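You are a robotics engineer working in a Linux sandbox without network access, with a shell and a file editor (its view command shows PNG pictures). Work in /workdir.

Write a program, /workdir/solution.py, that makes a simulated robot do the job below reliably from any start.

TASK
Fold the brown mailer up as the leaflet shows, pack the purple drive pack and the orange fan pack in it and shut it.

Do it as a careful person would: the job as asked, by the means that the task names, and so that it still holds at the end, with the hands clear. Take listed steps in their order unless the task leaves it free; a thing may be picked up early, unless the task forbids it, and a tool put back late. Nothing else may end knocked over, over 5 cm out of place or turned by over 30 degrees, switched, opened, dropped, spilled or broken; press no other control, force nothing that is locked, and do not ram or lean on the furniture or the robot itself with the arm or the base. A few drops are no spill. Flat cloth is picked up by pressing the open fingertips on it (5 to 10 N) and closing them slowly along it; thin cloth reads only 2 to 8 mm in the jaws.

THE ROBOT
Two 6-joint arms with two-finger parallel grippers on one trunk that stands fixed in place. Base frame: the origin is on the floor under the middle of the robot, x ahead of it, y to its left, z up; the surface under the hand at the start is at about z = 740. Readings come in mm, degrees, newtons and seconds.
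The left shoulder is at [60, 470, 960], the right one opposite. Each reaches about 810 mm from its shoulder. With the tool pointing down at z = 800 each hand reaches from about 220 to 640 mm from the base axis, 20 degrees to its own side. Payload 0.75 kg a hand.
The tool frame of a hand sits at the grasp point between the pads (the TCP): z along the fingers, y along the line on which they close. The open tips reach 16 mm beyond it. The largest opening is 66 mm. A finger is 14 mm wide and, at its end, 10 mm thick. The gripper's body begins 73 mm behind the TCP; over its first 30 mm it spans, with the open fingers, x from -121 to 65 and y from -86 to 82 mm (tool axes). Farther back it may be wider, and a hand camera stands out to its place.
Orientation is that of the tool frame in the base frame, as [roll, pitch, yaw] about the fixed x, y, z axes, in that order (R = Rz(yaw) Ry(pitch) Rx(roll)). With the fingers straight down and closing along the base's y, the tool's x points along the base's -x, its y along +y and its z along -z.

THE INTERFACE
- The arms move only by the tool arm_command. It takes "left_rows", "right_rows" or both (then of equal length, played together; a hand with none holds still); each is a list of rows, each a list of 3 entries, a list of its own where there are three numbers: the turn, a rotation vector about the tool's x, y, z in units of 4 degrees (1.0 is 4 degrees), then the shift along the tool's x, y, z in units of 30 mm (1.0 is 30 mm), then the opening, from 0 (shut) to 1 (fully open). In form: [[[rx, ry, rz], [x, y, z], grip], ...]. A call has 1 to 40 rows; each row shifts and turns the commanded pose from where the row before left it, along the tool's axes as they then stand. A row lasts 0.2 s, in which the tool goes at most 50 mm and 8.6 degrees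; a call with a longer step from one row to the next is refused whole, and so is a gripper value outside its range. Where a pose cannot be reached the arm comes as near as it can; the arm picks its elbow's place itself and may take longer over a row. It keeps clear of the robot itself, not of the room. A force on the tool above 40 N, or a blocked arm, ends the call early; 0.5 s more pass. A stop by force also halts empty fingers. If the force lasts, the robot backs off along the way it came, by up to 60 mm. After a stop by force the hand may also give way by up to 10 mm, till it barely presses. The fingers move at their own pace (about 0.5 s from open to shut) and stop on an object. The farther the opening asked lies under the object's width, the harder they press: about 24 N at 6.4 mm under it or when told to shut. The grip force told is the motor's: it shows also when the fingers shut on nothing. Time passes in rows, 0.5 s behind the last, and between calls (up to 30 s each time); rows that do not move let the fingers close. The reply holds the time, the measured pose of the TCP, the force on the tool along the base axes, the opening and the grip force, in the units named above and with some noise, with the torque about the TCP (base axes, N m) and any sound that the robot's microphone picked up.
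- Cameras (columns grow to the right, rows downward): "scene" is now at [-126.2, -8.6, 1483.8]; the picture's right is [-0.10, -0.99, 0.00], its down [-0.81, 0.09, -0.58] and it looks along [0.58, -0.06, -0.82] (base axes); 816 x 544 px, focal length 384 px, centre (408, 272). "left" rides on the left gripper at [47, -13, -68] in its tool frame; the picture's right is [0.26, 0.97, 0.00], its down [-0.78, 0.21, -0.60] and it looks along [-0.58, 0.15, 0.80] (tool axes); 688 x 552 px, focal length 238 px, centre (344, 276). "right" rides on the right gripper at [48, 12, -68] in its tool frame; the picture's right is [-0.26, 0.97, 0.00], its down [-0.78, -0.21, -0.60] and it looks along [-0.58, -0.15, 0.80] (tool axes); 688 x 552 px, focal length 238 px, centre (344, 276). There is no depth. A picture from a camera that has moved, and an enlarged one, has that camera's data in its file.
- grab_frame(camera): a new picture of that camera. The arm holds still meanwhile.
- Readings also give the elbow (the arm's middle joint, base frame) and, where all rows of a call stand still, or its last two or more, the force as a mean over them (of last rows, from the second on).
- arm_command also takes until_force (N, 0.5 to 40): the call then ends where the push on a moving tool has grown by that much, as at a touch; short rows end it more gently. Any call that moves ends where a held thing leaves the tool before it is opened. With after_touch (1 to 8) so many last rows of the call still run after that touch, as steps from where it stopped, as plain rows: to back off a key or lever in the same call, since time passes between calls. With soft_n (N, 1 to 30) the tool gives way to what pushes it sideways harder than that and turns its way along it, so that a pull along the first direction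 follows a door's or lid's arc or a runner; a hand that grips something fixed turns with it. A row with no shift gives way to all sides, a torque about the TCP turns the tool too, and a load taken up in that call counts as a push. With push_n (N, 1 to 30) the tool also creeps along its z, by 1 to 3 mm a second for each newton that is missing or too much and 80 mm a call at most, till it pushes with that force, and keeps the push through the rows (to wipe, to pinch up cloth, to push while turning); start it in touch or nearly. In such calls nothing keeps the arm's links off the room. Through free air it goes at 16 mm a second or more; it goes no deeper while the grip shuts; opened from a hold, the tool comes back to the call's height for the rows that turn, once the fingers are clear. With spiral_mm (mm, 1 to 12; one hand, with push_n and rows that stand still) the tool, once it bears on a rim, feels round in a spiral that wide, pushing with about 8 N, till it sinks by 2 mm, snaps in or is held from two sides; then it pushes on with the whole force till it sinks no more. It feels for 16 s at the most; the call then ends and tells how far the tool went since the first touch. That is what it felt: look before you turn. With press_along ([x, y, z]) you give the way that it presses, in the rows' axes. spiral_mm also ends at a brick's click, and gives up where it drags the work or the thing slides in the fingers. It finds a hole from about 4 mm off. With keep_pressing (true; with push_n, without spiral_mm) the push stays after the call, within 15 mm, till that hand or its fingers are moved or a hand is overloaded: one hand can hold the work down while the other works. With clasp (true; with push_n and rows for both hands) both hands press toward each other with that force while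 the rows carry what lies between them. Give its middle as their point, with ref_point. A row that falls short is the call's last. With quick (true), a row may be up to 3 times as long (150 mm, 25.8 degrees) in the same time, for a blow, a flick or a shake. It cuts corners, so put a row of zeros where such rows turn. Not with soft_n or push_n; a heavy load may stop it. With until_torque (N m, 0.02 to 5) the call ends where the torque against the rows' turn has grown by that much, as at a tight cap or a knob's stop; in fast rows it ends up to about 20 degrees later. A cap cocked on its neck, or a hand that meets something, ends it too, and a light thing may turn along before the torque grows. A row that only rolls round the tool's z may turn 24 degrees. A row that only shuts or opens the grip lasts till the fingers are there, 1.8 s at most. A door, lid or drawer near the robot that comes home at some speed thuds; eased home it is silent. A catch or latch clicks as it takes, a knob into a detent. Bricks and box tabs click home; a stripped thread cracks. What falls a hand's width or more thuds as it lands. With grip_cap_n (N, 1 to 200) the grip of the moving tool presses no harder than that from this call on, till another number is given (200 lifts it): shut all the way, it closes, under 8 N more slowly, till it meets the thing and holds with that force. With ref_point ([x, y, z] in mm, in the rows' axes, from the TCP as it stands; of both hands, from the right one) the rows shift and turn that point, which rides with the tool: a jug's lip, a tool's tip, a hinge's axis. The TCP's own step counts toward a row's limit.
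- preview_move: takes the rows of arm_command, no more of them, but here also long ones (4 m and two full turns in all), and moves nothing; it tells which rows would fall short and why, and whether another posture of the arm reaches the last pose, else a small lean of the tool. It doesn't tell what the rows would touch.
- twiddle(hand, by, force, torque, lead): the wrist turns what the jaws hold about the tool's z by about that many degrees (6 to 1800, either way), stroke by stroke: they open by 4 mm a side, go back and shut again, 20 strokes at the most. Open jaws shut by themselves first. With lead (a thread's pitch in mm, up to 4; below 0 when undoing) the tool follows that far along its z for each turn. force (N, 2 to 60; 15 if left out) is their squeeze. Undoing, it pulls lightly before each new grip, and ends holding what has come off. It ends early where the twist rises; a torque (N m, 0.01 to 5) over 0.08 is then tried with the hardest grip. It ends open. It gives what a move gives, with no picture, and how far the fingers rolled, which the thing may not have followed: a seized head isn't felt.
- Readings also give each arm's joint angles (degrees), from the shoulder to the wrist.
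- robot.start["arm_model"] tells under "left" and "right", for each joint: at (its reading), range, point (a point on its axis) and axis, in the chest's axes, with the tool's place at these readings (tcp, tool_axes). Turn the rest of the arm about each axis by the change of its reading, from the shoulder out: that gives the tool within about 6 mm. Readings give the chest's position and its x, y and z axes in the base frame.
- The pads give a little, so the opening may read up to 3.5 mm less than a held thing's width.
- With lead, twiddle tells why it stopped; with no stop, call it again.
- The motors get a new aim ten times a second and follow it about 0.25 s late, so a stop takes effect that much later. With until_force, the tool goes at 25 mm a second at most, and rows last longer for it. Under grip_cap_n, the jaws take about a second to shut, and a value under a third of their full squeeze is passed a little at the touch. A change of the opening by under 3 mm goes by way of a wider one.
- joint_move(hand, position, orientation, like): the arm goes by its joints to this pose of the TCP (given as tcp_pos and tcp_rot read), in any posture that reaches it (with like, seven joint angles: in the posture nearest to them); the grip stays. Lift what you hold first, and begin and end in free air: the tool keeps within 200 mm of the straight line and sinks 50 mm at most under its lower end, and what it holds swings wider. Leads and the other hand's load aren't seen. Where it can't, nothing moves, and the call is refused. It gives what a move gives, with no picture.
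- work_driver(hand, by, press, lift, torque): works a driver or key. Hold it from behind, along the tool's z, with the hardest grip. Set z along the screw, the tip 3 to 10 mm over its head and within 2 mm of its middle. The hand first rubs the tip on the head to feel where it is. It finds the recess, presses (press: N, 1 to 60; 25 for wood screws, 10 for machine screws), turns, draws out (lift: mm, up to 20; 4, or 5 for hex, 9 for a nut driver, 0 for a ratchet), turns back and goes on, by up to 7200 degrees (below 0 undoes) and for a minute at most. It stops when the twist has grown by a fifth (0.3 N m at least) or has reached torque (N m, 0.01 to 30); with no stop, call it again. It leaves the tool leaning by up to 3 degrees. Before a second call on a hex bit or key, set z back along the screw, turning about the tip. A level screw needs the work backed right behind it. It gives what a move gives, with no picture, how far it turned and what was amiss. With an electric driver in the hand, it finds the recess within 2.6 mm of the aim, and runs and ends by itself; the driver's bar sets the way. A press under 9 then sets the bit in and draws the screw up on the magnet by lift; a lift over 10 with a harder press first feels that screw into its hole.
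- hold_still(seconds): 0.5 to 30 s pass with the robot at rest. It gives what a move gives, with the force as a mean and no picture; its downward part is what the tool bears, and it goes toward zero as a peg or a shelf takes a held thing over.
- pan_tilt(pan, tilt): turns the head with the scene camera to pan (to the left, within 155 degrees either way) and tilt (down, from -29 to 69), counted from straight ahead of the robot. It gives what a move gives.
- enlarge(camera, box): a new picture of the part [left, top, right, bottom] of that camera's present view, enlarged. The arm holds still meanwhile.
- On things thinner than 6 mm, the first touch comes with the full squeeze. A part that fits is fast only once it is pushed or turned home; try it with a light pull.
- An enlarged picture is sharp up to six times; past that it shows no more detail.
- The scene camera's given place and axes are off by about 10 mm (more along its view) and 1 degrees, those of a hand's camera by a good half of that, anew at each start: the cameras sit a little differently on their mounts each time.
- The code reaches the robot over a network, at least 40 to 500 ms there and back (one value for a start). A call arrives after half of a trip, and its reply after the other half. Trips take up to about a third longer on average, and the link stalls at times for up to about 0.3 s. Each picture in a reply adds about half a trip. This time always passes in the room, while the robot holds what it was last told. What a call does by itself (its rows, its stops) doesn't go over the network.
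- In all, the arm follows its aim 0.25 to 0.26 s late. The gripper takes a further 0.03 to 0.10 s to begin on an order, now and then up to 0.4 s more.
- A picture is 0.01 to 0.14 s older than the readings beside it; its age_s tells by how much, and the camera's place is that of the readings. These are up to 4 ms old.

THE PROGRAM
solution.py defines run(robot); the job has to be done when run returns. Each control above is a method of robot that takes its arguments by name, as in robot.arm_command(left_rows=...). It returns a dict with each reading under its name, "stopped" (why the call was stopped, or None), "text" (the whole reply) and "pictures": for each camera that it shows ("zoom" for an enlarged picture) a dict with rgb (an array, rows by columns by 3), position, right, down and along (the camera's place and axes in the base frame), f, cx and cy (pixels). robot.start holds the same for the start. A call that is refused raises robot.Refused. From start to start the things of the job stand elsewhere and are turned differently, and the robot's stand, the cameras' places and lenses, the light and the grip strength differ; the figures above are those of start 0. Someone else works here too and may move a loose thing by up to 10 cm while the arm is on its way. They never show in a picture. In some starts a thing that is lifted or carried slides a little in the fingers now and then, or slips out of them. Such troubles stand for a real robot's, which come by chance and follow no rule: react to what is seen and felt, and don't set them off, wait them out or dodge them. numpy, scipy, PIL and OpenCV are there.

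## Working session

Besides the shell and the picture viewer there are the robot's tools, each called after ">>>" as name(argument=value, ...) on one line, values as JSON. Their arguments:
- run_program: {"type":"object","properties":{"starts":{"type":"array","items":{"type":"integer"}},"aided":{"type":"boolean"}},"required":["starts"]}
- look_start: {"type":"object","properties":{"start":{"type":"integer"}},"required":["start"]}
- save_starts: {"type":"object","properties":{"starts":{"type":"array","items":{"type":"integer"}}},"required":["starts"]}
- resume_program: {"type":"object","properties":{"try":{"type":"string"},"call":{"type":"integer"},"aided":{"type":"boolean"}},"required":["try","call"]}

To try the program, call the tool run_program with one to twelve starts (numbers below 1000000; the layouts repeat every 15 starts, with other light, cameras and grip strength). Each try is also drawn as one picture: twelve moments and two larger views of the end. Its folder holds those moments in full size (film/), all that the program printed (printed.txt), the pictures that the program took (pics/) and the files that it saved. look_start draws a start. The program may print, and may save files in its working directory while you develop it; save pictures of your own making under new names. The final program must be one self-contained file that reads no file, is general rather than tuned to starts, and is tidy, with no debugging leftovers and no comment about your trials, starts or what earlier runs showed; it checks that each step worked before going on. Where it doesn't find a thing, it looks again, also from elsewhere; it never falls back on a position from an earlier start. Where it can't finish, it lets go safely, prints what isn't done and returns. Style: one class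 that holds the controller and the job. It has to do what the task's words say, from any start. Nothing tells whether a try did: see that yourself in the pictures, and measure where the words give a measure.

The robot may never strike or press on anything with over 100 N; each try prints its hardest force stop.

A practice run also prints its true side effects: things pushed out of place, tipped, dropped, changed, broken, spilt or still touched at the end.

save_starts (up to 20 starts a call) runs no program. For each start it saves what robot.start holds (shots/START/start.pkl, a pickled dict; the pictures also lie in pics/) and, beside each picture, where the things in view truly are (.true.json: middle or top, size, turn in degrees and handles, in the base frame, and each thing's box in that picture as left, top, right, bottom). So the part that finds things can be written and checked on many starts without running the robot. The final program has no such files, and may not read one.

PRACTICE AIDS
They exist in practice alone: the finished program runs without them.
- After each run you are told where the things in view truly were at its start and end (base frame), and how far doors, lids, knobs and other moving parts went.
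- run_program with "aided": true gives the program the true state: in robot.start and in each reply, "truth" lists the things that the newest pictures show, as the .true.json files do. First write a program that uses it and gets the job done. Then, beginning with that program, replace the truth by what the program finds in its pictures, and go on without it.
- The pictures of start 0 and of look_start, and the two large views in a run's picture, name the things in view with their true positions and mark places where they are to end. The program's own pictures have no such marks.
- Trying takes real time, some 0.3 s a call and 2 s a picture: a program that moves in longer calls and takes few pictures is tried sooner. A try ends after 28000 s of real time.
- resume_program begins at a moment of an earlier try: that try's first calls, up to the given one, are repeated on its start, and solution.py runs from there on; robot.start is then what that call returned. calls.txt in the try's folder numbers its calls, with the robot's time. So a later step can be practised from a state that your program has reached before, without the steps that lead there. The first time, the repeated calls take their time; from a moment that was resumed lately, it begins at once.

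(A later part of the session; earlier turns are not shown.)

```bash
cd /workdir && cat src/e_find.py src/f_move.py
```

```text
    def picture(self, camera, middle=None, radius=None):
        """A new picture; of the part round a point (base frame) if one is given."""
        if middle is None:
            return self.prepare(self.call('grab_frame', camera=camera)['pictures'][camera], camera)
        whole = self.whole_scene if camera == 'scene' else self.picture(camera)
        height, width = whole['rgb'].shape[:2]
        pixel, depth = self.project(whole, *self.camera(whole, self.x)[:2], middle)
        half = min(whole['f'] * radius / depth, height / 2) * vec(width / height, 1)
        pixel = np.clip(pixel, half, (width, height) - half)
        box = [int(round(k)) for k in (*(pixel - half), *(pixel + half))]
        return self.prepare(self.call('enlarge', camera=camera, box=box)['pictures']['zoom'], camera)

    def view_of_mailer(self, camera):
        if camera in HANDS:
            self.doubt(PLAY[camera], (0.15, 0.2, 0.2, 0.3, 0.3, 0.4), 0)
            return self.picture(camera)
        origin, axes = self.frame()
        return self.picture(camera, origin + axes @ vec(60, 0, 20), 190)

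    def loosen(self, scale):
        """Allows for the mailer having shifted, and its folds having given, since the last look."""
        self.doubt(POSE, scale * vec(4, 4, 2))
        self.doubt(FOLDS, min(scale, 1.5) * self.slack[FOLDS])

    def match(self, view, angles, least=0.7):
        """Fits the estimate to a picture, in which some folds may stand at any of the given angles."""
        fitted = self.fit(view, least)
        return self.fit(view, least) if self.scan(view, angles) else fitted

    def look(self, hand, angles=None):
        """Brings the estimate up to date with a hand's camera."""
        view, before = self.view_of_mailer(hand), self.x[:2].copy()
        self.loosen(0.4)
        if self.match(view, angles):
            return True
        self.gauge()
        if np.linalg.norm(self.x[:2] - before) > 20:
            raise Failed('the mailer was not where it had been')
        return self.match(view, angles, 0.55)

    def gauge(self, goals=None):
        """Brings the estimate up to date with the head camera; folds may stand anywhere on the way to their goals."""
        angles = {name: np.arange(min(low, 0), high + 11, 7 * len(goals) - 3) for name, (low, high) in (goals or {}).items()}
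        before = self.x.copy(), self.P.copy()
        with suppress(Failed):
            for scale in (1, 4, None):
                if scale is None:
                    self.find_mailer(angles)
                view = self.view_of_mailer('scene')
                self.loosen(scale or 1)
                if self.match(view, angles, 0.6 if scale is None else 0.7):
                    return
        self.x, self.P = before
        raise Failed('the mailer does not look as it should')

    def likeness(self, view, x):
        """How well a picture bears out the model's edges and, seen from the head, that the model covers what is brown."""
        found, seen = self.support(view, x, 2.0).sum(1)
        if view['camera'] in HANDS:
            return found - 0.5 * seen
        eye, axes = self.camera(view, x)[:2]
        brown, free = view['layers'][::4, ::4, 0], view['layers'][::4, ::4, 2]
        shape = np.zeros(brown.shape, np.uint8)
        for R, t, (_, _, outline) in zip(*self.placed(x), self.panels.values()):
            pixels = self.project(view, eye, axes, np.c_[outline, np.ones(len(outline))] @ R.T + t)[0]
            cv2.fillPoly(shape, [np.int32(np.rint(np.clip(pixels, -4000, 4000) / 4))], 1)
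        pixel = 4 * np.linalg.norm(self.frame()[0] - eye) / view['f']
        return found - 0.5 * seen + (np.clip((brown - 0.17) / 0.1, -1, 1) * free)[shape > 0].sum() * pixel ** 2 / 150

    def scan(self, view, angles):
        """Tries folds at these angles, and starts them afresh where the picture bears them out clearly better."""
        if not angles:
            return False
        where = [self.index(name) for name in angles]
        tries = np.tile(self.x, (np.prod([len(k) for k in angles.values()]), 1))
        tries[:, where] = np.stack(np.meshgrid(*angles.values()), -1).reshape(-1, len(where))
        scores = np.array([self.likeness(view, x) for x in tries])
        best = tries[scores.argmax(), where]
        better = scores.max() > self.likeness(view, self.x) + 2.5 and np.abs(best - self.x[where]).max() > 4
        if better:
            self.expect(dict(zip(angles, best)), 2 + 2 * len(angles))
        return better

    def top_view(self, view, image, xs, ys, height):
        points = np.dstack([*np.meshgrid(xs, ys), np.full((len(ys), len(xs)), TABLE + height)])
        return self.sample(image, self.project(view, *self.camera(view, self.x)[:2], points)[0])

    def match_outline(self, view, yaws):
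        """Lays the mailer's outline on the picture in all places and these turns; returns the best score and pose."""
        xs, ys = np.arange(-100, 950, 3.0), np.arange(-690, 690, 3.0)
        layers = self.top_view(view, view['layers'], xs, ys, 1)
        free = layers[..., 2] > 0.9
        bench = free & (np.abs(xs - 450) < 200) & (np.abs(ys) < 330)[:, None]
        table = np.percentile(layers[..., 0][bench], 25) if bench.any() else 0
        brown = np.float32(np.clip((layers[..., 0] - table - 0.17) / 0.12, -1, 1) * free)
        eye, x, best = self.camera(view, self.x)[0], self.x.copy(), (-1, None)
        for x[2] in yaws:
            shape = np.zeros((191, 191), np.float32)
            for R, t, (_, _, outline) in zip(*self.placed(x), self.panels.values()):
                rays = np.c_[outline, np.ones(len(outline))] @ R.T + t - eye
                shadow = (eye + rays * (TABLE + 1 - eye[2]) / rays[:, 2:])[:, :2]
                cv2.fillPoly(shape, [np.int32(np.rint((shadow - x[:2]) / 3 + 95))], 1)
            shape = 2 * shape - cv2.dilate(shape, np.ones((17, 17)))
            _, score, _, (i, j) = cv2.minMaxLoc(cv2.matchTemplate(brown, shape / np.abs(shape).sum(), cv2.TM_CCORR))
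            if score > best[0]:
                best = score, (xs[i + 95], ys[j + 95], x[2])
        return best

    def find_mailer(self, folds=()):
        """Searches the whole bench for the mailer, with the head turned other ways if need be."""
        yaws = np.arange(-60, 61, 3) if self.x[FOLDS].any() else np.arange(-180, 180, 3)
        for head in (None, (0, 50), (15, 56), (-15, 56), (0, 54)):
            if head:
                self.call('pan_tilt', pan=head[0], tilt=head[1])
                self.doubt(HEAD, (1, 1, 1, 0.2, 0.2, 0.2))
            self.whole_scene = self.picture('scene')
            score, pose = self.match_outline(self.whole_scene, yaws)
            if score > 0.35:
                self.doubt(POSE, (20, 20, 4), pose)
                self.doubt([self.index(name) for name in folds], 15)
                self.fit(self.whole_scene, 0.4)
                if self.fit(self.view_of_mailer('scene'), 0.5):
                    return
        raise Failed('the mailer was not found')

    def fit_fingertips(self, view):
        """Fixes a hand camera on its mount by the upper corners of the open fingertips."""
        hand = view['camera']
        own = MOUNT[hand]

        def corners(error):
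            eye, axes = self.mounts[hand]
            half = self.reading[hand + '_gripper_width'] / 2
            return self.project(view, eye + axes @ error[:3], axes @ turn(error[3:]),
                                np.array([(8.7, -half, TIP), (8.7, half, TIP)]))[0]

        light = view['layers'][..., 1]
        dark = cv2.morphologyEx(np.uint8(light < np.percentile(light, 95) - 1.0), cv2.MORPH_OPEN, np.ones((2, 2)))
        parts = cv2.connectedComponents(dark)[1]
        expected, seen = corners(self.x[own]), []
        for pixel, inward in zip(expected, (1, -1)):
            rows, columns = np.nonzero(np.isin(parts, [k for k in np.unique(parts[-1]) if k]))
            points = np.c_[columns, rows]
            points = points[(np.abs(points - pixel) < (65, 55)).all(1)]
            if len(points) < 50:
                return False
            lead = points @ (0.6 * inward, -1)
            seen.append(points[lead > lead.max() - 1].mean(0) + (0.3 * inward - 0.5, -0.8))
        H = np.zeros((4, len(self.x)))
        H[:, own] = np.transpose([(corners(self.x[own] + step) - expected).ravel() for step in np.eye(6)])
        miss, spread = (seen - expected).ravel(), H @ self.P @ H.T + np.eye(4)
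        if miss @ np.linalg.solve(spread, miss) > 30:
            return False
        gain = self.P @ H.T @ np.linalg.inv(spread)
        self.x, self.P = self.x + gain @ miss, self.P - gain @ H @ self.P
        return True

    def fit_outline(self, view, hull, size, placing, guesses):
        """Lays a pack on a coloured patch, which may be partly hidden; returns the misfit (mm) and the unknowns.

        placing turns the unknowns into the pack's middle and axes in the base frame.
        """
        eye, axes = self.camera(view, self.x)[:2]
        corners = (np.mgrid[0:2, 0:2, 0:2].reshape(3, -1).T - 0.5) * size
        ways = np.array([cos(np.arange(0, 360, 7.5)), sin(np.arange(0, 360, 7.5))])
        extent = (hull @ ways).max(0) + 0.5

        def misses(unknowns):
            middle, R = placing(unknowns)
            pixels, depth = self.project(view, eye, axes, middle + corners @ R.T)
            miss = (extent - (pixels @ ways).max(0)) * depth.mean() / view['f']
            return np.where(miss > 0, miss, -1.5 * np.log1p(np.abs(miss) / 1.5))

        best = min((least_squares(misses, guess, max_nfev=25) for guess in guesses), key=lambda result: result.cost)
        return np.sqrt(np.mean(best.fun ** 2)), best.x

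    def patches(self, view, name):
        """The patches of a pack's colour on the bench: outline in the picture, and middle, sides and yaw from above."""
        eye, axes = self.camera(view, self.x)[:2]
        for hull in view['blobs'][name]:
            rays = np.c_[(hull - (view['cx'] - 0.5, view['cy'] - 0.5)) / view['f'], np.ones(len(hull))] @ axes.T
            if rays[:, 2].max() < -0.1:
                middle, sides, yaw = cv2.minAreaRect(np.float32(eye + rays * (TABLE + 12 - eye[2]) / rays[:, 2:])[:, :2].copy())
                if 170 < middle[0] < 780 and abs(middle[1]) < 560:
                    yield hull, middle, sides, yaw

    def spot(self, view, name):
        """Where a pack lies, as x, y and yaw in the base frame, if this picture shows it."""
        size, eye = PACKS[name], self.camera(view, self.x)[0]
        found = [(1.8 + 0.8 * np.linalg.norm(eye - self.frame()[0]) / view['f'], None)]
        for hull, middle, sides, yaw in self.patches(view, name):
            if 0.4 < sides[0] * sides[1] / (size[0] * size[1]) < 2.5:
                found.append(self.fit_outline(view, hull, size, lambda k: (vec(*k[:2], TABLE + 1 + size[2] / 2), turn(Z, k[2])),
                                              [(*middle, yaw + k) for k in (0, 45, 90)]))
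        return min(found, key=lambda option: option[0])[1]

    def find_pack(self, name):
        """Looks for a pack with the head camera, and then from above with the hands' cameras."""
        self.whole_scene = self.picture('scene')
        likely = [patch[1] for patch in self.patches(self.whole_scene, name)]
        for near in (*likely, self.x, self.packs.get(name, (520, 300)), (360, -300)):
            place = self.spot(self.picture('scene', vec(*near[:2], TABLE), 130), name)
            if place is not None:
                return place
        origin, axes = self.frame()
        for hand, s in SIDE.items():
            for x, y, azimuth, tilt in ((400, 260, -90, 0), (500, 200, -30, 30), (340, 60, -60, 0)):
                self.travel(hand, (vec(x, s * y, TABLE + 230) - origin) @ axes, axes.T @ down(s * azimuth, tilt), over=230)
                place = self.spot(self.picture(hand), name)
                if place is not None:
                    break
            self.park(hand, 230)
            if place is not None:
                return place
        raise Failed(f'the {name} pack was not found')

    # ---------------------------------------------------------------- moving

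    def call(self, name, **arguments):
        try:
            reply = getattr(self.robot, name)(**arguments)
        except self.robot.Refused as refusal:
            raise Failed(f'{name} was refused ({refusal})') from refusal
        self.reading.update(reply)
        self.clicks += 'click' in reply['text']
        return reply

    def take_readings(self):
        """Both hands aim at where they stand, as they do after a stop."""
        for hand in HANDS:
            self.sent[hand], self.aim[hand], self.load[hand] = self.read_pose(hand), self.joints(hand), np.zeros(3)

    def led(self, hand, q, sliding, push):
        """Where the motors must aim to bring the soft joints to q against weight, friction and a push."""
        p, R, points, axes = self.forward(hand, q)
        stretch = vec(1, np.linalg.norm((points[4] - points[0])[:2]) / 1000)
        torques = np.cross(axes, p + TIP * R[:, 2] - points) @ push / 1000
        return q + self.trim[hand] + stretch @ SAG + stretch @ FRICTION * sliding + GIVE * torques

    def settle(self, hand):
        """A move by the joints on the spot: after it the commanded pose is known exactly."""
        q = self.led(hand, self.aim[hand], 0, self.load[hand])
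        p, R = self.forward(hand, q)[:2]
        self.call('joint_move', hand=hand, position=list(p), like=list(np.insert(q, 2, 0)),
                  orientation=list(Rotation.from_matrix(R).as_euler('xyz', degrees=True)))
        self.sent[hand] = p, R

    def frame(self):
        return vec(*self.x[:2], TABLE), turn(Z, self.x[2])

    def error(self, hand):
        return self.x[OFFSET[hand]] + self.x[PLAY[hand]]

    def pose_at(self, hand, q):
        """The fingertips' true place and axes at these joint readings."""
        origin, axes = self.frame()
        p, R = self.forward(hand, q + self.error(hand))[:2]
        return (p + TIP * R[:, 2] - origin) @ axes, axes.T @ R

    def tip(self, hand):
        return self.pose_at(hand, self.joints(hand))[0]

    def aimed(self, hand):
        return self.pose_at(hand, self.aim[hand])

    def lag(self, hand):
        """How far the fingertips are off their aim."""
        return self.tip(hand) - self.aimed(hand)[0]

    def solve(self, hand, p, R, near=None):
        """The joint readings that put the fingertips there, or None.

        On a way on from the joints near, the hand may lean or roll a little off where the arm's range ends.
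        """
        origin, axes = self.frame()
        p, R = origin + axes @ p, axes @ R
        if near is not None:
            arm = p - (WRIST + TIP) * R[:, 2] - (60, 470 * SIDE[hand], 960)
            length = np.linalg.norm(arm)
            short = np.clip(length - 606 * cos(max(12 - np.degrees(arm[2] / length), 9)), 0, 35)
            R = turn(np.cross(R[:, 2], arm / length), np.degrees(short / (WRIST + TIP))) @ R
        q = self.inverse(hand, p - TIP * R[:, 2], R)
        if q is None:
            return None
        q -= self.error(hand)
        if near is not None:
            roll = near[5] + (q[5] - near[5] + 180) % 360 - 180
            q[5] = roll - np.clip(roll - np.clip(roll, LOW[5], HIGH[5]), -10, 10)
        return q if (q >= LOW - 1e-6).all() and (q <= HIGH + 1e-6).all() else None

    @staticmethod
    def body(hand, grip):
        """The hand as boxes in its tool frame: lower and upper corners."""
        y, w = -13 * SIDE[hand], grip / 2
        boxes = [(-22, 27, -80, 80, -98, -73), (-42, 18, -23, 23, -135, -95), (-121, -70, -22, 22, -138, -95),
                 (-75, -40, -22, 22, -135, -112), (25, 64, y - 13, y + 13, -92, -68), (-30, 30, -30, 30, -230, -135)]
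        for x, y, low, high in ((8, 11, -2, 16), (14, 16, -20, -2), (21, 22, -38, -20), (28, 27, -73, -38)):
            boxes += [(-x, x, w, w + y, low, high), (-x, x, -w - y, -w, low, high)]
        return vec(*boxes)[:, ::2], vec(*boxes)[:, 1::2]

    def body_points(self, hand, grip):
        low, high = self.body(hand, grip)
        grid = np.mgrid[0:1:3j, 0:1:7j, 0:1:3j].reshape(3, -1).T
        return (low[:, None] + grid * (high - low)[:, None]).reshape(-1, 3)

    def clearance(self, joints, grips):
        """The gap between the two hands."""
        poses = {hand: self.forward(hand, joints[hand] + self.error(hand))[:2] for hand in HANDS}
        gap = np.inf
        if np.linalg.norm(poses['left'][0] - poses['right'][0]) < 400:
            for hand, other in OTHER.items():
                points = self.body_points(hand, grips[hand]) @ poses[hand][1].T + poses[hand][0]
                points = (points - poses[other][0]) @ poses[other][1]
                low, high = self.body(other, grips[other])
                outside = np.maximum(0, np.maximum(low[:, None] - points, points - high[:, None]))
                gap = min(gap, np.linalg.norm(outside, axis=2).min())
        return gap

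    def trunk_gap(self, hand, q):
        """The gap between the open hand and the robot's trunk."""
        place, axes = self.forward(hand, q)[:2]
        x, _, z = (self.body_points(hand, JAWS) @ axes.T + place).T
        return np.maximum(x - TRUNK_X, z - TRUNK_Z).min()

    def solve_clear(self, hand, p, R, near, push):
        """As solve, with the hand leaning away from the robot's trunk as far as it must."""
        for lean in np.arange(0, 19, 1.5):
            q = self.solve(hand, p, turn(V, lean) @ R, near)
            if q is None or self.trunk_gap(hand, self.led(hand, q, 0, push)) > 0:
                break
        return q

    def move(self, paths, pace=20.0, least=1):
        """Takes each hand through its list of (place, axes, opening, push); what is None or left out stays."""
        axes = self.frame()[1]
        now = {hand: [*self.aimed(hand), self.grip[hand], self.load[hand] @ axes] for hand in paths}
        tracks = {hand: [] for hand in paths}
        for k in range(max(map(len, paths.values()))):
            goals, count = {}, least
            for hand, path in paths.items():
                given = (*path[min(k, len(path) - 1)], None, None, None)
                goals[hand] = [old if new is None else np.array(new, float) for old, new in zip(now[hand], given)]
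                count = max(count, np.linalg.norm(goals[hand][0] - now[hand][0]) / pace,
                            np.linalg.norm(rotvec(now[hand][1].T @ goals[hand][1])) / min(6.5, 2 + pace / 2))
            count = int(np.ceil(count))
            for hand, (p, R, grip, push) in goals.items():
                p0, R0, grip0, push0 = now[hand]
                for t in np.arange(1, count + 1) / count:
                    near = tracks[hand][-1][0] if tracks[hand] else self.aim[hand]
                    load = axes @ (push0 + t * (push - push0))
                    q = self.solve_clear(hand, p0 + t * (p - p0), R0 @ turn(t * rotvec(R0.T @ R)), near, load)
                    if q is None:
                        raise Failed(f'the {hand} hand cannot reach {np.round(p)}')
                    tracks[hand].append((q, grip0 + t * (grip - grip0), load))
            now = goals
        self.play(tracks)

    def go(self, hand, *path, pace=20.0, least=1):
        self.move({hand: path}, pace, least)

    def play(self, tracks):
        """Sends tracks of (joints, opening, push)."""
        steps = len(next(iter(tracks.values())))
        gap = self.clearance(self.aim, self.grip)
        for k in range(steps):
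            joints = {**self.aim, **{hand: track[k][0] for hand, track in tracks.items()}}
            if self.clearance(joints, {**self.grip, **{hand: track[k][1] for hand, track in tracks.items()}}) < min(2, gap):
                raise Failed('the hands would meet')
        rows = {hand + '_rows': [] for hand in tracks}
        for hand, track in tracks.items():
            trailing = self.joints(hand)
            for k, (q, grip, push) in enumerate(track + 3 * track[-1:]):
                sliding = np.clip((q - trailing) / 0.02, -1, 1) * (k < steps + 2)
                trailing = trailing + 0.4 * (q - trailing)
                p, R = self.forward(hand, self.led(hand, q, sliding, push))[:2]
                p0, R0 = self.sent[hand]
                spin, shift = rotvec(R0.T @ R), (p - p0) @ R0
                spin *= 8.5 / max(np.linalg.norm(spin), 8.5)
                shift *= 49 / max(np.linalg.norm(shift), 49)
                rows[hand + '_rows'].append([list(spin / 4), list(shift / 30), float(np.clip(grip / JAWS, 0, 1))])
                self.sent[hand] = p0 + R0 @ shift, R0 @ turn(spin)
            self.aim[hand], self.grip[hand], self.load[hand] = track[-1]
        short = False
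        for k in range(0, steps + 3, 40):
            reply = self.call('arm_command', **{name: part[k:k + 40] for name, part in rows.items()})
            stopped, short = reply['stopped'], short or 'out of reach' in reply['text']
            if stopped:
                idle = {hand: (self.aim[hand], self.load[hand]) for hand in HANDS if hand not in tracks}
                self.take_readings()
                row = re.search(r'row (\d+).*left the tool', stopped)
                if not row:
                    raise Failed(f'a hand was stopped ({stopped})')
                for hand in HANDS:
                    self.aim[hand], self.load[hand] = idle.get(hand, (self.aim[hand], self.load[hand]))
                    self.settle(hand)
                return self.play({hand: track[min(k + int(row[1]), steps - 1):] for hand, track in tracks.items()})
        for hand in tracks if short else ():
            self.sent[hand] = self.read_pose(hand)
            self.settle(hand)

    def squeeze(self, hand, opening, rows=2):
        """Moves the fingers alone, which no sudden giving of the card can stop."""
        self.grip[hand] = opening
        self.call('arm_command', **{hand + '_rows': rows * [[[0, 0, 0], [0, 0, 0], opening / JAWS]]})

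    def pinch(self, hand):
        self.squeeze(hand, 0, 3)
        if self.reading[hand + '_gripper_width'] < 0.4:
            raise Failed(f'the {hand} fingers missed the card')

    def let_up(self, hand):
        """Takes the push off before the fingertips move, so that they drag nothing along."""
        self.go(hand, (None, None, None, 2 * Z), (self.aimed(hand)[0] + 6 * Z, None, None, 0 * Z), least=3)
        self.doubt(POSE, (3, 3, 1))

    def cloud(self):
        """Points all over the mailer, in the base frame."""
        Rs, ts = self.placed(self.x)
        return np.einsum('nij,nj->ni', Rs[self.skin[0]], self.skin[1]) + ts[self.skin[0]]

    def room(self, hand, q, grip, cloud):
        """The gap between a hand, with what it holds, and some points."""
        p, R = self.forward(hand, q + self.error(hand))[:2]
        points = (cloud - p) @ R
        low, high = self.body(hand, grip)
        if self.held[hand]:
            half = vec(*PACKS[self.held[hand]]) * (0.5, 0.5, 1)
            low, high = np.vstack([low, TIP * Z - half]), np.vstack([high, TIP * Z + half])
        return np.linalg.norm(np.maximum(0, np.maximum(low[:, None] - points, points - high[:, None])), axis=2).min(initial=np.inf)

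    def route(self, hand, places, first, last):
        """Joints along straight lines through places, as the wrist turns by its joints from first to last; or None."""
        lengths = np.cumsum(np.r_[0, np.linalg.norm(np.diff(places, axis=0), axis=1) + 1])
        count = int(max(np.abs(last - first).sum() / 9, np.abs(last - first).max() / 6, lengths[-1] / 30)) + 2
        route = []
        for t in np.arange(1, count + 1) / count:
            q = first + t * (last - first)
            place = vec(*[np.interp(t * lengths[-1], lengths, k) for k in np.transpose(places)])
            straight = self.solve(hand, place, self.pose_at(hand, q)[1], q)
            if straight is None and len(places) > 2:
                return None
            route.append(q if straight is None else straight)
        return route

    def clear_route(self, hand, places, ends, grip):
        """The first way between two places that keeps off the mailer, the more so the farther from its ends; else the best."""
        cloud, best = self.cloud(), (-np.inf, None)
        gaps = np.array([self.room(hand, q, grip, cloud) - 2 for q in ends])
        for detour in DETOURS:
            detour = sorted((vec(*place) * (1, SIDE[hand], 1) for place in detour), key=lambda place: np.linalg.norm(place - places[0]))
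            route = self.route(hand, [places[0], *detour, places[1]], *ends)
            if route:
                rooms = np.array([self.room(hand, q, max(grip, self.grip[hand]), cloud) for q in route])
                wanted = [min(20, *(gaps + 0.1 * np.linalg.norm(self.pose_at(hand, q)[0] - places, axis=1))) for q in route]
                if rooms.min() >= min(*gaps, 4):
                    best = max(best, ((rooms - wanted).min(), route), key=lambda option: option[0])
                if best[0] >= 0:
                    break
        return best[1]

    def travel(self, hand, p, R, grip=None, over=120):
        """Up to a height, across by a way that is clear of the mailer, and down to a pose."""
        if self.load[hand].any():
            self.let_up(hand)
        p, (p0, R0) = vec(*p), self.aimed(hand)
        grip = self.grip[hand] if grip is None else grip
        first, last = (place + max(0, over - place[2]) * Z for place in (p0, p))
        ends = self.solve(hand, first, R0, self.aim[hand]), self.solve(hand, last, R, np.zeros(6))
        if ends[0] is None or ends[1] is None:
            raise Failed(f'the {hand} hand cannot reach {np.round(p)}')
        route = self.clear_route(hand, np.array([first, last]), ends, grip)
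        if route is None:
            raise Failed(f'the {hand} hand has no clear way to {np.round(p)}')
        if p0[2] < over:
            self.go(hand, (first,), pace=30)
        self.play({hand: [(q, grip, np.zeros(3)) for q in route]})
        if np.linalg.norm(self.lag(hand)) > 8:
            self.settle(hand)
        self.learn_trim(hand)
        if p[2] < over:
            self.go(hand, (p,), pace=25)
            self.learn_trim(hand)

    def learn_trim(self, hand):
        """In free air, what the joints fall short of their aim is led by from now on."""
        self.trim[hand] = np.clip(self.trim[hand] + 0.4 * np.clip(self.aim[hand] - self.joints(hand), -0.6, 0.6), -1.5, 1.5)

    def park(self, hand, over=120):
        """Out of the head camera's way, beside the work."""
        origin, axes = self.frame()
        place = (vec(330, 390 * SIDE[hand], 980) - origin) @ axes
        if np.linalg.norm(self.aimed(hand)[0] - place) > 20:
            self.travel(hand, place, axes.T @ down(0, 0), over=over)

    def let_go(self):
        """From wherever a step has ended: frees the card, draws each hand back along its fingers and parks it."""
        hands = sorted(HANDS, key=lambda hand: hand == self.holder)
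        self.holder = None
        self.doubt(FOLDS, 2 * self.slack[FOLDS])
        for hand in hands:
            with suppress(Failed):
                if self.load[hand].any():
                    self.go(hand, (None, None, None, 0 * Z), least=3)
                width = self.reading[hand + '_gripper_width']
                if width > 0.4 and not self.held[hand]:
                    self.go(hand, (None, None, min(width + 40, JAWS)), least=4)
                p, R = self.aimed(hand)
                if p[2] < 220:
                    self.go(hand, (p - 20 * R[:, 2] + 5 * Z,), pace=5)
                    self.go(hand, (p - 100 * R[:, 2] + 5 * Z,), pace=12)
        for hand in hands:
            with suppress(Failed):
                self.settle(hand)
                self.park(hand)
```

```bash
cd /workdir && cat src/g_job.py src/g_plan.py src/h_fold.py
```

```text
    # ---------------------------------------------------------------- getting ready

    def calibrate(self, hand):
        """Learns the errors of an arm and its camera by looking at the blank from several sides."""
        s, (origin, axes) = SIDE[hand], self.frame()
        fixed, matched = False, 0
        for place, azimuth, tilt, roll in (((10, 80, 110), -30, 10, 0), ((50, 80, 90), -90, 30, 0), ((20, 70, 90), -60, 20, 120),
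                                           ((90, 80, 80), -20, 35, 0), ((0, 140, 70), -60, 0, 0)):
            place = (vec(*place) * (1, s, 1) + (0, origin[1] * -0.3, 0)) @ axes
            self.travel(hand, place, axes.T @ down(s * azimuth, tilt, s * roll), JAWS, over=70)
            view = self.view_of_mailer(hand)
            fixed = fixed or self.fit_fingertips(view)
            matched += self.fit(view, 0.55)
        self.park(hand)
        return fixed and matched >= 3

    def survey(self):
        """Finds the blank, calibrates both arms on it while it lies still, and maps the bench."""
        for hand in HANDS:
            self.park(hand)
            self.settle(hand)
        self.find_mailer()
        for hand in HANDS:
            for _ in range(4):
                before = self.x.copy(), self.P.copy()
                try:
                    matched = self.calibrate(hand)
                except Failed:
                    matched = False
                    self.let_go()
                found, seen = self.support(self.view_of_mailer('scene'), self.x).sum(1)
                if matched and found > 0.7 * seen:
                    break
                self.x, self.P = before
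                self.find_mailer()
            else:
                raise Failed(f'the {hand} camera could not be matched to the mailer')
        for name in PACKS:
            self.packs[name] = self.find_pack(name)
        self.map_bench()

    def map_bench(self):
        """Marks, seen from above, what stands on the table besides the mailer and its packs, and finds the table's edge."""
        view = self.picture('scene', vec(420, 0, TABLE), 360)
        rgb = np.log(cv2.GaussianBlur(np.float32(view['rgb']), (0, 0), 0.6) + 8)
        light = self.top_view(view, cv2.erode(rgb.mean(2), np.ones((3, 3))), BENCH_X, BENCH_Y, 0)
        hues = np.diff(self.top_view(view, cv2.blur(rgb, (3, 3)), BENCH_X, BENCH_Y, 0), axis=2)
        mailer = self.mark_out([self.flat_outline(name, self.x[POSE]) for name in self.names], 7)
        middle = (np.abs(BENCH_X - 430) < 130) & (np.abs(BENCH_Y) < 330)[:, None] & ~mailer
        hues -= np.median(hues[middle], 0)
        level = np.median(light[middle])
        local = cv2.medianBlur(np.uint8(np.clip(128 + 80 * (light - level), 0, 255)), 15) / 80 - 1.6 + level
        coloured = (np.abs(hues) > 0.13).any(2) & ~(mailer & (hues.sum(2) < 0.05))
        things = coloured | (light < level - 1.0) & ~mailer | (light < local - 0.22) & ~mailer
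        clear = cv2.erode(np.uint8(~things & ~mailer & (light > level - 0.45)), np.ones((3, 7))) > 0
        self.edge = np.percentile(BENCH_X[clear[np.abs(BENCH_Y) < 330].argmax(1)], 25) - 9
        things &= BENCH_X > self.edge + 12
        for name, place in self.packs.items():
            things &= ~self.mark_out([self.pack_outline(name, place)], 20)
        _, parts, stats, _ = cv2.connectedComponentsWithStats(np.uint8(things))
        self.things = things & (stats[parts, 2:4].max(2) > 8)
        self.beyond = (cv2.morphologyEx(np.uint8(~clear & ~mailer), cv2.MORPH_OPEN, np.ones((25, 25))) > 0) | (BENCH_X < self.edge)

    def flat_outline(self, name, pose):
        return np.array(self.panels[name][2]) @ turn(Z, pose[2])[:2, :2].T + pose[:2]

    @staticmethod
    def pack_outline(name, place):
        return vec((1, 1), (1, -1), (-1, -1), (-1, 1)) * PACKS[name][:2] / 2 @ turn(Z, place[2])[:2, :2].T + place[:2]

    @staticmethod
    def mark_out(outlines, margin=0):
        """A mask of the bench with these outlines filled."""
        mask = np.zeros((len(BENCH_Y), len(BENCH_X)), np.uint8)
        for outline in outlines:
            cv2.fillPoly(mask, [np.int32(np.rint((outline - (BENCH_X[0], BENCH_Y[0])) / CELL))], 1)
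        return cv2.distanceTransform(1 - mask, cv2.DIST_L2, 3) <= margin / CELL

    @staticmethod
    def gaps_to(mask):
        """A function that tells how far points (x, y) lie from a mask of the bench; negative inside it."""
        mask = cv2.morphologyEx(np.uint8(mask), cv2.MORPH_CLOSE, np.ones((7, 7)))
        gaps = CELL * np.clip(cv2.distanceTransform(1 - mask, cv2.DIST_L2, 3) - cv2.distanceTransform(mask, cv2.DIST_L2, 3), -300, 300)

        def gap(points):
            cells = np.clip(np.rint((points - (BENCH_X[0], BENCH_Y[0])) / CELL).astype(int), 0, (len(BENCH_X) - 1, len(BENCH_Y) - 1))
            return gaps[cells[..., 1], cells[..., 0]]
        return gap

    def footprint(self, poses, fingers=False):
        """Points (x, y) of what lies flat of the mailer in each pose, and of where the fingers meet the table round it."""
        lying = ~self.carries[np.r_[False, np.abs(self.x[FOLDS]) > 60]].any(0)
        points = self.skin[1][lying[self.skin[0]], :2][::2]
        if fingers:
            reaches = [(u, s * v) for s in (1, -1) for u in (-15, 0, 15) for v in (222, 232, 240)]
            reaches += [(u, s * v) for s in (1, -1) for u in (145, 165) for v in (145, 158)] * bool(lying[self.names.index('lid')])
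            points = np.vstack([points, reaches])
        poses = np.array(poses, float)[..., None, :]
        c, s = cos(poses[..., 2]), sin(poses[..., 2])
        return poses[..., :2] + np.stack([c * points[:, 0] - s * points[:, 1], s * points[:, 0] + c * points[:, 1]], -1)

    @staticmethod
    def workable(pose, leeway=0):
        """Whether both arms reach every fold with the mailer in this pose."""
        x, y, yaw = pose[:3]
        return (338 + 1.5 * abs(yaw) - leeway / 2 < x < 414 + leeway and abs(y - 20) < 84 + leeway
                and abs(yaw) < 7 + leeway / 3 and np.hypot(x - 60, 470 + abs(y)) < 648 + leeway)

    def plan_drag(self):
        """Poses through which to slide the mailer, from where it lies to where nothing is in the way of the work."""
        to_things, here = self.gaps_to(self.things), self.x[POSE].copy()
        to_packs = self.gaps_to(self.mark_out([self.pack_outline(name, self.packs[name]) for name in self.loose]))

        def crowding(gap, poses, margin, fingers=False):
            short = np.maximum(margin - gap(self.footprint(poses, fingers)), 0)
            return short.max(-1) + 0.01 * short.sum(-1)

        goals = np.vstack([np.mgrid[346:408:5, -50:91:5, -4:5:4].reshape(3, -1).T, here])
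        x, y, yaw = goals.T
        cost = (crowding(to_things, goals, 16, True) + np.minimum(0.3 * crowding(to_packs, goals, 14, True), 2)
                + 0.03 * np.abs(x - 378) + 0.1 * np.maximum(355 - x, 0) + 0.03 * np.abs(y - 10) + 0.3 * np.abs(yaw)
                + 2 * np.maximum(np.hypot(x - 60, 470 + np.abs(y)) - 636, 0)
                + 0.3 * np.maximum(self.edge + 122 - x, 0) * (self.angle('front') < 20))
        cost[-1] += -4 if self.workable(here) else np.inf
        if cost.argmin() == len(goals) - 1:
            return here[None]
        goal = goals[cost.argmin()]
        bends = np.mgrid[-30:31:30, -60:61:20, -1:2].reshape(3, -1).T * (1, 1, (goal[2] - here[2]) / 2)
        shares = np.linspace(0, 1, 9)[:, None]
        paths = here + shares * (goal - here) + (1 - np.abs(2 * shares - 1)) * bends[:, None]
        return paths[(crowding(to_things, paths, 10).mean(1) + 0.02 * np.abs(bends).sum(1)).argmin()]

    def press_ear(self, hand):
        """Presses a flat ear, or else the side wall, on the table, with the fingers as upright as the arm's reach allows."""
        s, (origin, axes) = SIDE[hand], self.frame()
        flat = [u for u, wall in ((72, 'back'), (-72, 'front')) if self.angle(wall) < 10] or [0]
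        place = min((vec(u, 115 * s, 0) for u in flat), key=lambda place: abs((origin + axes @ place)[0] - 385))
        x, y = (origin + axes @ place)[:2] - (60, 470 * s)
        azimuth = np.degrees(np.arctan2(y, x))
        self.set_down(hand, place, axes.T @ down(azimuth, np.clip((np.hypot(x, y) - 500) / 6, 0, 22), azimuth), 7)

    def drag(self, path):
        """Slides the mailer through poses: by its lid if that stands, else with a finger of each hand pressed on it."""
        standing = self.angle('back') > 45
        if standing:
            self.hold(min(HANDS, key=lambda hand: (self.angle(hand + ' wing') > 45, -SIDE[hand] * self.x[2])))
        else:
            for hand in HANDS:
                self.press_ear(hand)
        axes, paths = self.frame()[1], {}
        spins = [turn(Z, yaw - self.x[2]) for yaw in path[1:, 2]]
        for hand in [self.holder] if standing else HANDS:
            p, R = self.aimed(hand)
            places = [vec(*(pose[:2] - self.x[:2]), 0) @ axes + spin @ p for pose, spin in zip(path[1:], spins)]
            paths[hand] = [(place, spin @ R, None, -Z) if standing else (place, R, None, 4 * step / np.hypot(np.linalg.norm(step), 1) - 7 * Z)
                           for place, spin, step in zip(places, spins, np.diff([p, *places], axis=0))]
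        self.move(paths, pace=4)
        self.doubt(POSE, (8, 8, 4), path[-1])
        if standing:
            self.free_holder()
        else:
            self.move({hand: [(None, None, None, -7 * Z)] for hand in HANDS}, least=2)
            for hand in HANDS:
                self.park(hand)

    def swept(self, path):
        """A function that tells how far points lie from the mailer along a path, and from the fingers at its end."""
        return self.gaps_to(self.mark_out(np.vstack([*self.footprint(path), self.footprint(path[-1], True)])[:, None], 5))

    @staticmethod
    def covered(name, places):
        """Points (x, y) all over a pack in each of these places."""
        grid = np.mgrid[-1:1:7j, -1:1:5j].reshape(2, -1).T * PACKS[name][:2] / 2
        return np.array([place[:2] + grid @ turn(Z, place[2])[:2, :2].T for place in places])

    def hindered(self):
        """Whether the mailer has left the arms' reach, or the head camera shows a pack in the way of the work."""
        view, to_mailer = self.view_of_mailer('scene'), self.swept(self.x[None, POSE])
        places = {name: self.spot(view, name) for name in self.loose}
        return not self.workable(self.x, 12) or any(
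            to_mailer(self.covered(name, [place])).min() < -3 for name, place in places.items() if place is not None)

    def clear_way(self, name, path):
        """Sets a pack aside if it lies on the mailer, in its way or where the fingers will need room."""
        to_mailer, here = self.swept(path), self.packs[name]
        if to_mailer(self.covered(name, [here])).min() > 1:
            return
        others = [self.pack_outline(*pack) for pack in self.packs.items() if pack[0] != name]
        to_things, side = self.gaps_to(self.things | self.beyond | self.mark_out(others)), np.sign(here[1])
        places = np.mgrid[280:601:10, 120:451:10, -40:41:20].reshape(3, -1).T * (1, side, 1) + (0, 0, here[2])
        points = self.covered(name, places)
        cost = (np.maximum(28 - to_things(points), 0).max(1) + np.maximum(22 - to_mailer(points), 0).max(1)
                + 0.03 * np.linalg.norm(places - here, axis=1) + 0.3 * np.maximum(np.hypot(places[:, 0] - 60, 470 - side * places[:, 1]) - 530, 0))
        hand = self.pick(name)
        self.put_down(hand, places[cost.argmin()])
        self.park(hand)
        self.packs[name] = self.find_pack(name)

    def lay_out(self):
        """Makes room, and brings the mailer to where it can be worked on."""
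        for _ in range(5):
            self.packs.update({name: self.find_pack(name) for name in self.loose})
            try:
                path = self.plan_drag()
                for name in self.loose:
                    self.clear_way(name, path)
                if len(path) == 1:
                    return
                self.drag(path)
            except Failed:
                self.let_go()
                self.put_back()
            self.gauge()
        if not self.workable(self.x):
            raise Failed('the mailer could not be slid to where both arms reach it')

    # ---------------------------------------------------------------- folding

    def set_down(self, hand, place, R, force, grip=0, surface=2, over=120):
        """Puts the fingertips on the card or the table and leaves them pressing there."""
        p = vec(*place[:2], surface + 7 * abs(R[2, 0]) + (grip / 2 + 10) * abs(R[2, 1]))
        self.travel(hand, p + 25 * Z, R, grip, over)
        self.look(hand)
        self.go(hand, (p + 10 * Z, R), (p + 1.5 * Z,), pace=5)
        self.go(hand, (p, None, None, -force * Z), least=3)

    @staticmethod
    def behind(hinge, out, upright):
        """A function that gives the pose with a finger's leading corner at an angle and a distance from a hinge."""
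        def pose(angle, distance, lean, push=0.0, press=0.0):
            swing = turn(np.cross(Z, out), lean)
            corner = vec(*hinge, 0) + distance * (out * cos(angle) + Z * sin(angle))
            return corner + swing @ (10 * out + 7 * abs(upright[2, 0]) * Z), swing @ upright, None, -push * out - press * Z
        return pose

    def pry(self, hand, pose, radius, start, tilt):
        """Raises a flat panel by pressing the back of a finger on its edge and following that edge up and inward.

        The hand leans outward by start at first and by tilt at the end.
        """
        def at(angle, *rest):
            p, *others = pose(angle, *rest)
            return p + level * Z, *others

        self.set_down(hand, *pose(0, radius + 6, start)[:2], 8, surface=0, over=90)
        level, push = self.lag(hand)[2], 9 + self.effort
        self.go(hand, at(0, radius, start, push + 4, 6), pace=1.5)
        self.go(hand, at(0, radius, start, push, 2), least=2)
        self.go(hand, at(4, radius, start, push, -2), *[at(a, radius, start, push - (push - 6) * a / 25) for a in (11, 18, 25)],
                at(35, radius, 0.6 * start, 4.5), at(45, radius - 1, 0, 3), at(56, radius - 5, tilt, 1.5), pace=4)

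    def raise_front(self, hand):
        """Raises the front wall and over-bends it, while the other hand holds the floor down."""
        s = SIDE[hand]
        pose = self.behind((-48.5, 30 * s), -U, down(-90 * s, 8))
        self.set_down(OTHER[hand], (40, -5 * s), down(108 * s, 42), 15)
        if self.angle('front') < 35:
            self.pry(hand, pose, 55.8, -20, 5)
        else:
            self.travel(hand, *pose(20, 62, -12)[:2], 0, over=90)
            self.go(hand, pose(25, 48, -8), pose(45, 45, 0), pace=5)
        self.go(hand, pose(70, 45, 5), pose(90, 42, 5), pace=4)
        self.go(hand, *[pose(a, 42, 10) for a in (105, 120, 135, 145, 153)], pace=4)
        self.call('hold_still', seconds=20)
        self.go(hand, *[pose(a, 42, 5) for a in (145, 130, 110, 90, 70)], pace=8)
        self.expect({'front': 86, 'left front ear': -12, 'right front ear': -12}, (8, 5, 5), (3, 1, 1))
        self.park(hand, 90)
        self.park(OTHER[hand])

    def on_wing(self, hand, back, lid, wing=0, grip=0, press=0, v=110):
        """The pose in which a hand pinches its wing, or the lid through it, from the side."""
        s = SIDE[hand]
        R, t = self.panel(hand + ' wing', {'back': back, 'lid': lid, hand + ' wing': wing})
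        return R @ vec(158, v * s, 1) + t, R @ down(-90 * s, 90, -90 * s), grip, -press * Z

    def lift_lid(self, hand):
        """Pries up a wing of the flat lid, pinches it, and swings the lid and the back wall upright by it."""
        s, other = SIDE[hand], OTHER[hand]
        self.set_down(other, (155, -50 * s), down(55 * s, 44), 15)
        self.expect({'back': 0, 'lid': 0}, 1, 1)
        pose = self.behind((155, 87.5 * s), s * V, down(0, 20))
        self.pry(hand, pose, 46.9, -12, 10)
        self.go(hand, pose(45, 44, 10), (vec(158, 150 * s, 30),), pace=6)
        self.expect({hand + ' wing': 28})
        R = self.on_wing(hand, 0, 0, 45)[1]
        self.go(hand, (vec(158, 140 * s, 32), R, 36))
        self.go(hand, (vec(158, 114 * s, 21), R, 24), self.on_wing(hand, 0, 0, 45, 18), pace=5)
        self.pinch(hand)
        self.expect({hand + ' wing': 45})
        self.set_down(other, (-5, -30 * s), across(other, 20, 12), 15)
        self.go(hand, *[self.on_wing(hand, a, 0, 45 - a / 2) for a in range(10, 81, 10)],
                self.on_wing(hand, 92, -6), self.on_wing(hand, 103, -16), pace=8)
        self.go(hand, (self.aimed(hand)[0] - np.clip(self.lag(hand)[0], 0, 12) * U,), pace=3)
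        self.expect({'back': 98, 'lid': -11, hand + ' wing': 0})
        self.pinch(hand)
        self.go(hand, (None, None, None, -8 * Z), least=2)
        self.park(other)

    def take_lid(self, hand, v):
        """Pinches the standing lid from the side, so far from its middle."""
        self.travel(hand, *self.on_wing(hand, self.angle('back'), self.angle('lid'), v=165)[:2], 40, over=130)
        self.look(hand)
        back, lid = self.angle('back'), self.angle('lid')
        self.go(hand, self.on_wing(hand, back, lid, 0, 40, v=150), self.on_wing(hand, back, lid, 0, 30, v=v), pace=12)
        self.pinch(hand)
        self.go(hand, (None, None, None, -4 * Z), least=2)

    def leave_lid(self, hand, v):
        """Lets the lid go while still pressing, so that its spring does not shift the mailer."""
        back, lid = (90, -20) if self.angle('left outer') > 80 else (85, -17)
        self.go(hand, self.on_wing(hand, back, lid, 0, 0, 6, v), pace=4, least=3)
        self.squeeze(hand, 40)
        self.go(hand, (None, None, None, 0 * Z), self.on_wing(hand, back, lid, 0, 40, v=165))
        self.expect({'back': back - 1, 'lid': lid}, 4)

    def raise_back(self, hand):
        """Raises the back wall by the lid's wing, and over-bends it by pressing down on it."""
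        if self.angle('back') < 45:
            self.lift_lid(hand)
        else:
            self.take_lid(hand, 110)
        self.go(hand, *[self.on_wing(hand, 90 + a, -0.8 * a, -0.38 * a, 0, 10 - a / 7.5) for a in range(20, 61, 10)], pace=5)
        self.call('hold_still', seconds=20)
        self.go(hand, self.on_wing(hand, 135, -36, -14), self.on_wing(hand, 115, -28, -7, 0, 2), self.on_wing(hand, 100, -22, 0, 0, 5), pace=8)
        self.leave_lid(hand, 110)
        self.expect({hand + ' wing': 0})
        self.doubt(POSE, (4, 4, 2))

    def hold(self, hand):
        """Has a hand press the mailer down: by the standing lid, or, once its wing is folded, by a side wall's rim."""
        s = SIDE[hand]
        rim = vec(0, 97 * s, 56.5)
        if self.holder == hand and (self.grip[hand] == 0 or (np.abs(self.tip(hand) - rim) < (12, 6, 7)).all()):
            return
        self.free_holder()
        if self.angle(hand + ' wing') < 45:
            self.take_lid(hand, 68)
            self.go(hand, self.on_wing(hand, 90, -22, 0, 0, 10, v=68), pace=4, least=2)
            self.expect({'back': 88, 'lid': -20}, 3, 1)
            self.doubt(POSE, (3, 3, 1))
        else:
            self.travel(hand, rim + vec(0, 30 * s, 35), down(-90 * s, 36, 180), 60, over=110)
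            self.look(hand)
            self.go(hand, (rim + 12 * Z,), (rim + 2 * Z,), pace=6)
            self.go(hand, (rim, None, None, -15 * Z - 4.5 * s * V), least=5)
        self.holder = hand

    def free_holder(self):
        hand, self.holder = self.holder, None
        if hand:
            if self.grip[hand] == 0:
                self.leave_lid(hand, 68)
            self.park(hand)

    def fold_ear(self, hand, wall):
        """Sweeps an ear round with a leaning finger, low down so that its wall is not bent."""
        s, out, name = SIDE[hand], (-1 if wall == 'front' else 1), f'{hand} {wall} ear'
        reach = 139 + 3 * out + 10 * (30 < self.angle(name) < 75)

        def pose(angle, radius=33, height=17 + out):
            p = vec(out * (48.5 - radius * sin(angle)), s * (93.5 + radius * cos(angle)), height)
            if wall == 'back':
                return p, down(s * np.interp(angle, (30, 120), (-90, -68)), 42), 0
            opening = np.interp(angle, (15, 70, 100, 140), (0, 42, 42, 26))
            return p - U * (opening / 2 + min(opening, 5)), down(-90 * s, 42), opening

        self.hold(OTHER[hand])
        if wall == 'back':
            self.travel(hand, vec(75, 161 * s, 58), down(-90 * s, 42), 0, over=100)
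            self.look(hand)
            self.go(hand, pose(-40, 42), pace=10)
        else:
            self.travel(hand, vec(-90, 140 * s, 70), down(-90 * s, 12), 0, over=100)
            self.look(hand)
            self.go(hand, (vec(-90, 127 * s, 28),), (vec(-71, 126 * s, 24), down(-90 * s, 22)), pace=7)
        self.go(hand, *[pose(a) for a in np.linspace(-20, reach, 11)], pace=5)
        self.call('hold_still', seconds=10)
        self.go(hand, *[pose(a) for a in np.linspace(reach, 50, 6)], pose(45, 45, 28), pose(30, 70, 60), pace=8)
        self.expect({name: 85}, 10)

    def astride(self, hand, v, z, lean, opening):
        """The pose over a side wall in which the inner fingertip's pad is at v and z."""
        s = SIDE[hand]
        near = max(s * self.x[1], 0)
        twist = max(lean - 8, 0) * (1 + near / 150) + max(v - 125, 0) * (0.13 + near / 3000)
        return (vec(0, s * (v + opening / 2 * cos(lean)), z - opening / 2 * sin(lean)),
                turn(Z, s * twist) @ across(hand, lean, 5), opening)

    def steps(self, hand, *steps, pace=5, least=1):
        """Goes through poses astride a side wall, each with its push if it has one, and checks that the fingers follow."""
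        for step in steps:
            self.go(hand, self.astride(hand, *step[:4]) + step[4:], pace=pace, least=least)
            if np.linalg.norm(self.lag(hand)) > 12:
                raise Failed(f'the {hand} fingers are off their way at the side wall')

    def start_side(self, hand, walls):
        """Pries a flat side wall up a little, looks at it, and has the other hand set the back wall clear of its way."""
        s, other, angles = SIDE[hand], OTHER[hand], None
        if self.angle(walls[0]) < 18:
            self.pry(hand, self.behind((0, 156.4 * s), s * V, down(0, 8, 180)), 55.9, -15, 5)
            self.steps(hand, (170, 62, 10, 0), (145, 79, 15, 0), (115, 88, 20, 0), (100, 88, 20, 0))
            self.steps(hand, (140, 95, 20, 0), (210, 85, 20, 0), pace=12)
            self.expect(dict(zip(walls, (27, 7, 32))), 6)
            angles = dict(zip(walls, ((0, 27), (0, 7), (0, 16, 32))))
        else:
            self.travel(hand, *self.astride(hand, 210, 85, 20, 0))
        self.look(hand, angles)
        if self.angle(walls[0]) < 12:
            raise Failed(f'the {hand} side wall did not come up')
        if self.angle(other + ' outer') < 80:
            self.go(other, (self.aimed(other)[0] + np.clip(self.angle('back') - 87.5, -7, 5) * U,), pace=2)
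            self.expect({'back': 87.5}, 2, 1)

    def raise_side(self, hand):
        """Pushes a side wall upright from below, and brings the fingertips onto its upper corner."""
        self.steps(hand, (210, 18, 20, 0), pace=12)
        self.steps(hand, (178, 19, 20, 0), (150, 32, 20, 0), (128, 43, 20, 0), (112, 48, 15, 0), (110, 60, 8, 0), (106, 71, 4, 0))
        self.steps(hand, (99, 71, 2, 0), pace=2)
        self.call('hold_still', seconds=8)
        self.steps(hand, (96, 66, 0, 0), (95, 62, 0, 0), pace=2)
        self.steps(hand, (95, 61, 0, 0, -10 * Z - 2 * SIDE[hand] * V), pace=2, least=4)

    def swing_side(self, hand, start):
        """Stands up a side wall that has been rolled and has sprung back, by pressing the fingertips on its upper corner."""
        def step(angle, radius, push=0):
            return (95.7 + radius * cos(angle + 2), 1 + radius * sin(angle + 2), np.interp(angle, (65, 95), (22, 2)), 0,
                    -push * vec(0, SIDE[hand] * cos(angle), sin(angle)))

        self.steps(hand, step(start, 95), step(start, 70), pace=8)
        self.steps(hand, step(start, 61), step(start, 60, 8), pace=2, least=3)
        self.steps(hand, *[step(a, 60, 8) for a in np.linspace(start, 93, 6)[1:]], pace=3)

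    def press_top(self, hand):
        """Presses a side wall's narrow top down flat, so that the lower of its two creases is folded."""
        inward = -SIDE[hand] * V
        self.steps(hand, (92, 58, 0, 0, 7 * inward - 20 * Z), pace=2, least=6)
        self.steps(hand, (92, 58, -5, 0, 2 * inward - 20 * Z), pace=2, least=3)
        self.call('hold_still', seconds=10)
        self.go(hand, (None, None, None, 0 * Z), least=3)
        self.steps(hand, (90, 67, 0, 0))

    def roll_side(self, hand, creased):
        """The inner finger rolls the side wall over the ears, while the outer finger backs it."""
        if creased:
            self.steps(hand, (95, 75, 5, 66), (94, 64, 28, 66), (70, 64, 28, 66), (58, 70, 28, 66), (42, 76, 28, 66),
                       (46, 48, 12, 56), (64, 38, 10, 37))
        else:
            self.steps(hand, (95, 69, 5, 66), (94, 60, 28, 66), (81, 59, 27, 52), (62, 57, 19, 46), (66, 42, 12, 33))
        self.steps(hand, (76, 31, 5, 22))
        self.steps(hand, (72, 22, 2, 28), (74, 18, 0, 26), (84, 18, 0, 20), pace=3)

    def seat_tab(self, hand):
        """Pinches the two walls together, and draws the inner one down with a light grip till its tab clicks home."""
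        self.squeeze(hand, 0)
        self.squeeze(hand, 3.5)
        self.go(hand, (self.aimed(hand)[0] - 6 * Z, None, None, -15 * Z), pace=1.5)
        if not self.clicks:
            self.go(hand, (None, None, None, -23 * Z), least=5)
        self.go(hand, (None, None, None, -3 * Z), least=2)
        self.squeeze(hand, 22)
        self.go(hand, (None, None, None, 0 * Z), self.astride(hand, 83, 100, 0, 22), pace=8)

    def fold_side(self, hand, walls):
        """Stands a side wall up, rolls its inner half over the ears and latches it in the floor."""
        creased = self.angle(walls[1]) + self.angle(walls[2]) > 65
        if self.angle(walls[0]) < 84 or not self.clicks:
            self.clicks = 0
            self.hold(OTHER[hand])
            self.start_side(hand, walls)
            if creased:
                self.swing_side(hand, np.clip(self.angle(walls[0]), 40, 88))
            else:
                self.raise_side(hand)
            self.press_top(hand)
            self.expect(dict(zip(walls, (52, 56, 35))), 15)
        if not self.clicks:
            self.roll_side(hand, creased)
            self.seat_tab(hand)
            self.expect(dict.fromkeys(walls, 80), (15, 8, 15))
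        if not self.clicks:
            raise Failed(f'the {hand} tab did not click home')
        self.expect(dict.fromkeys(walls + [hand + ' front ear', hand + ' back ear'], 90), 0.5, 0)
```

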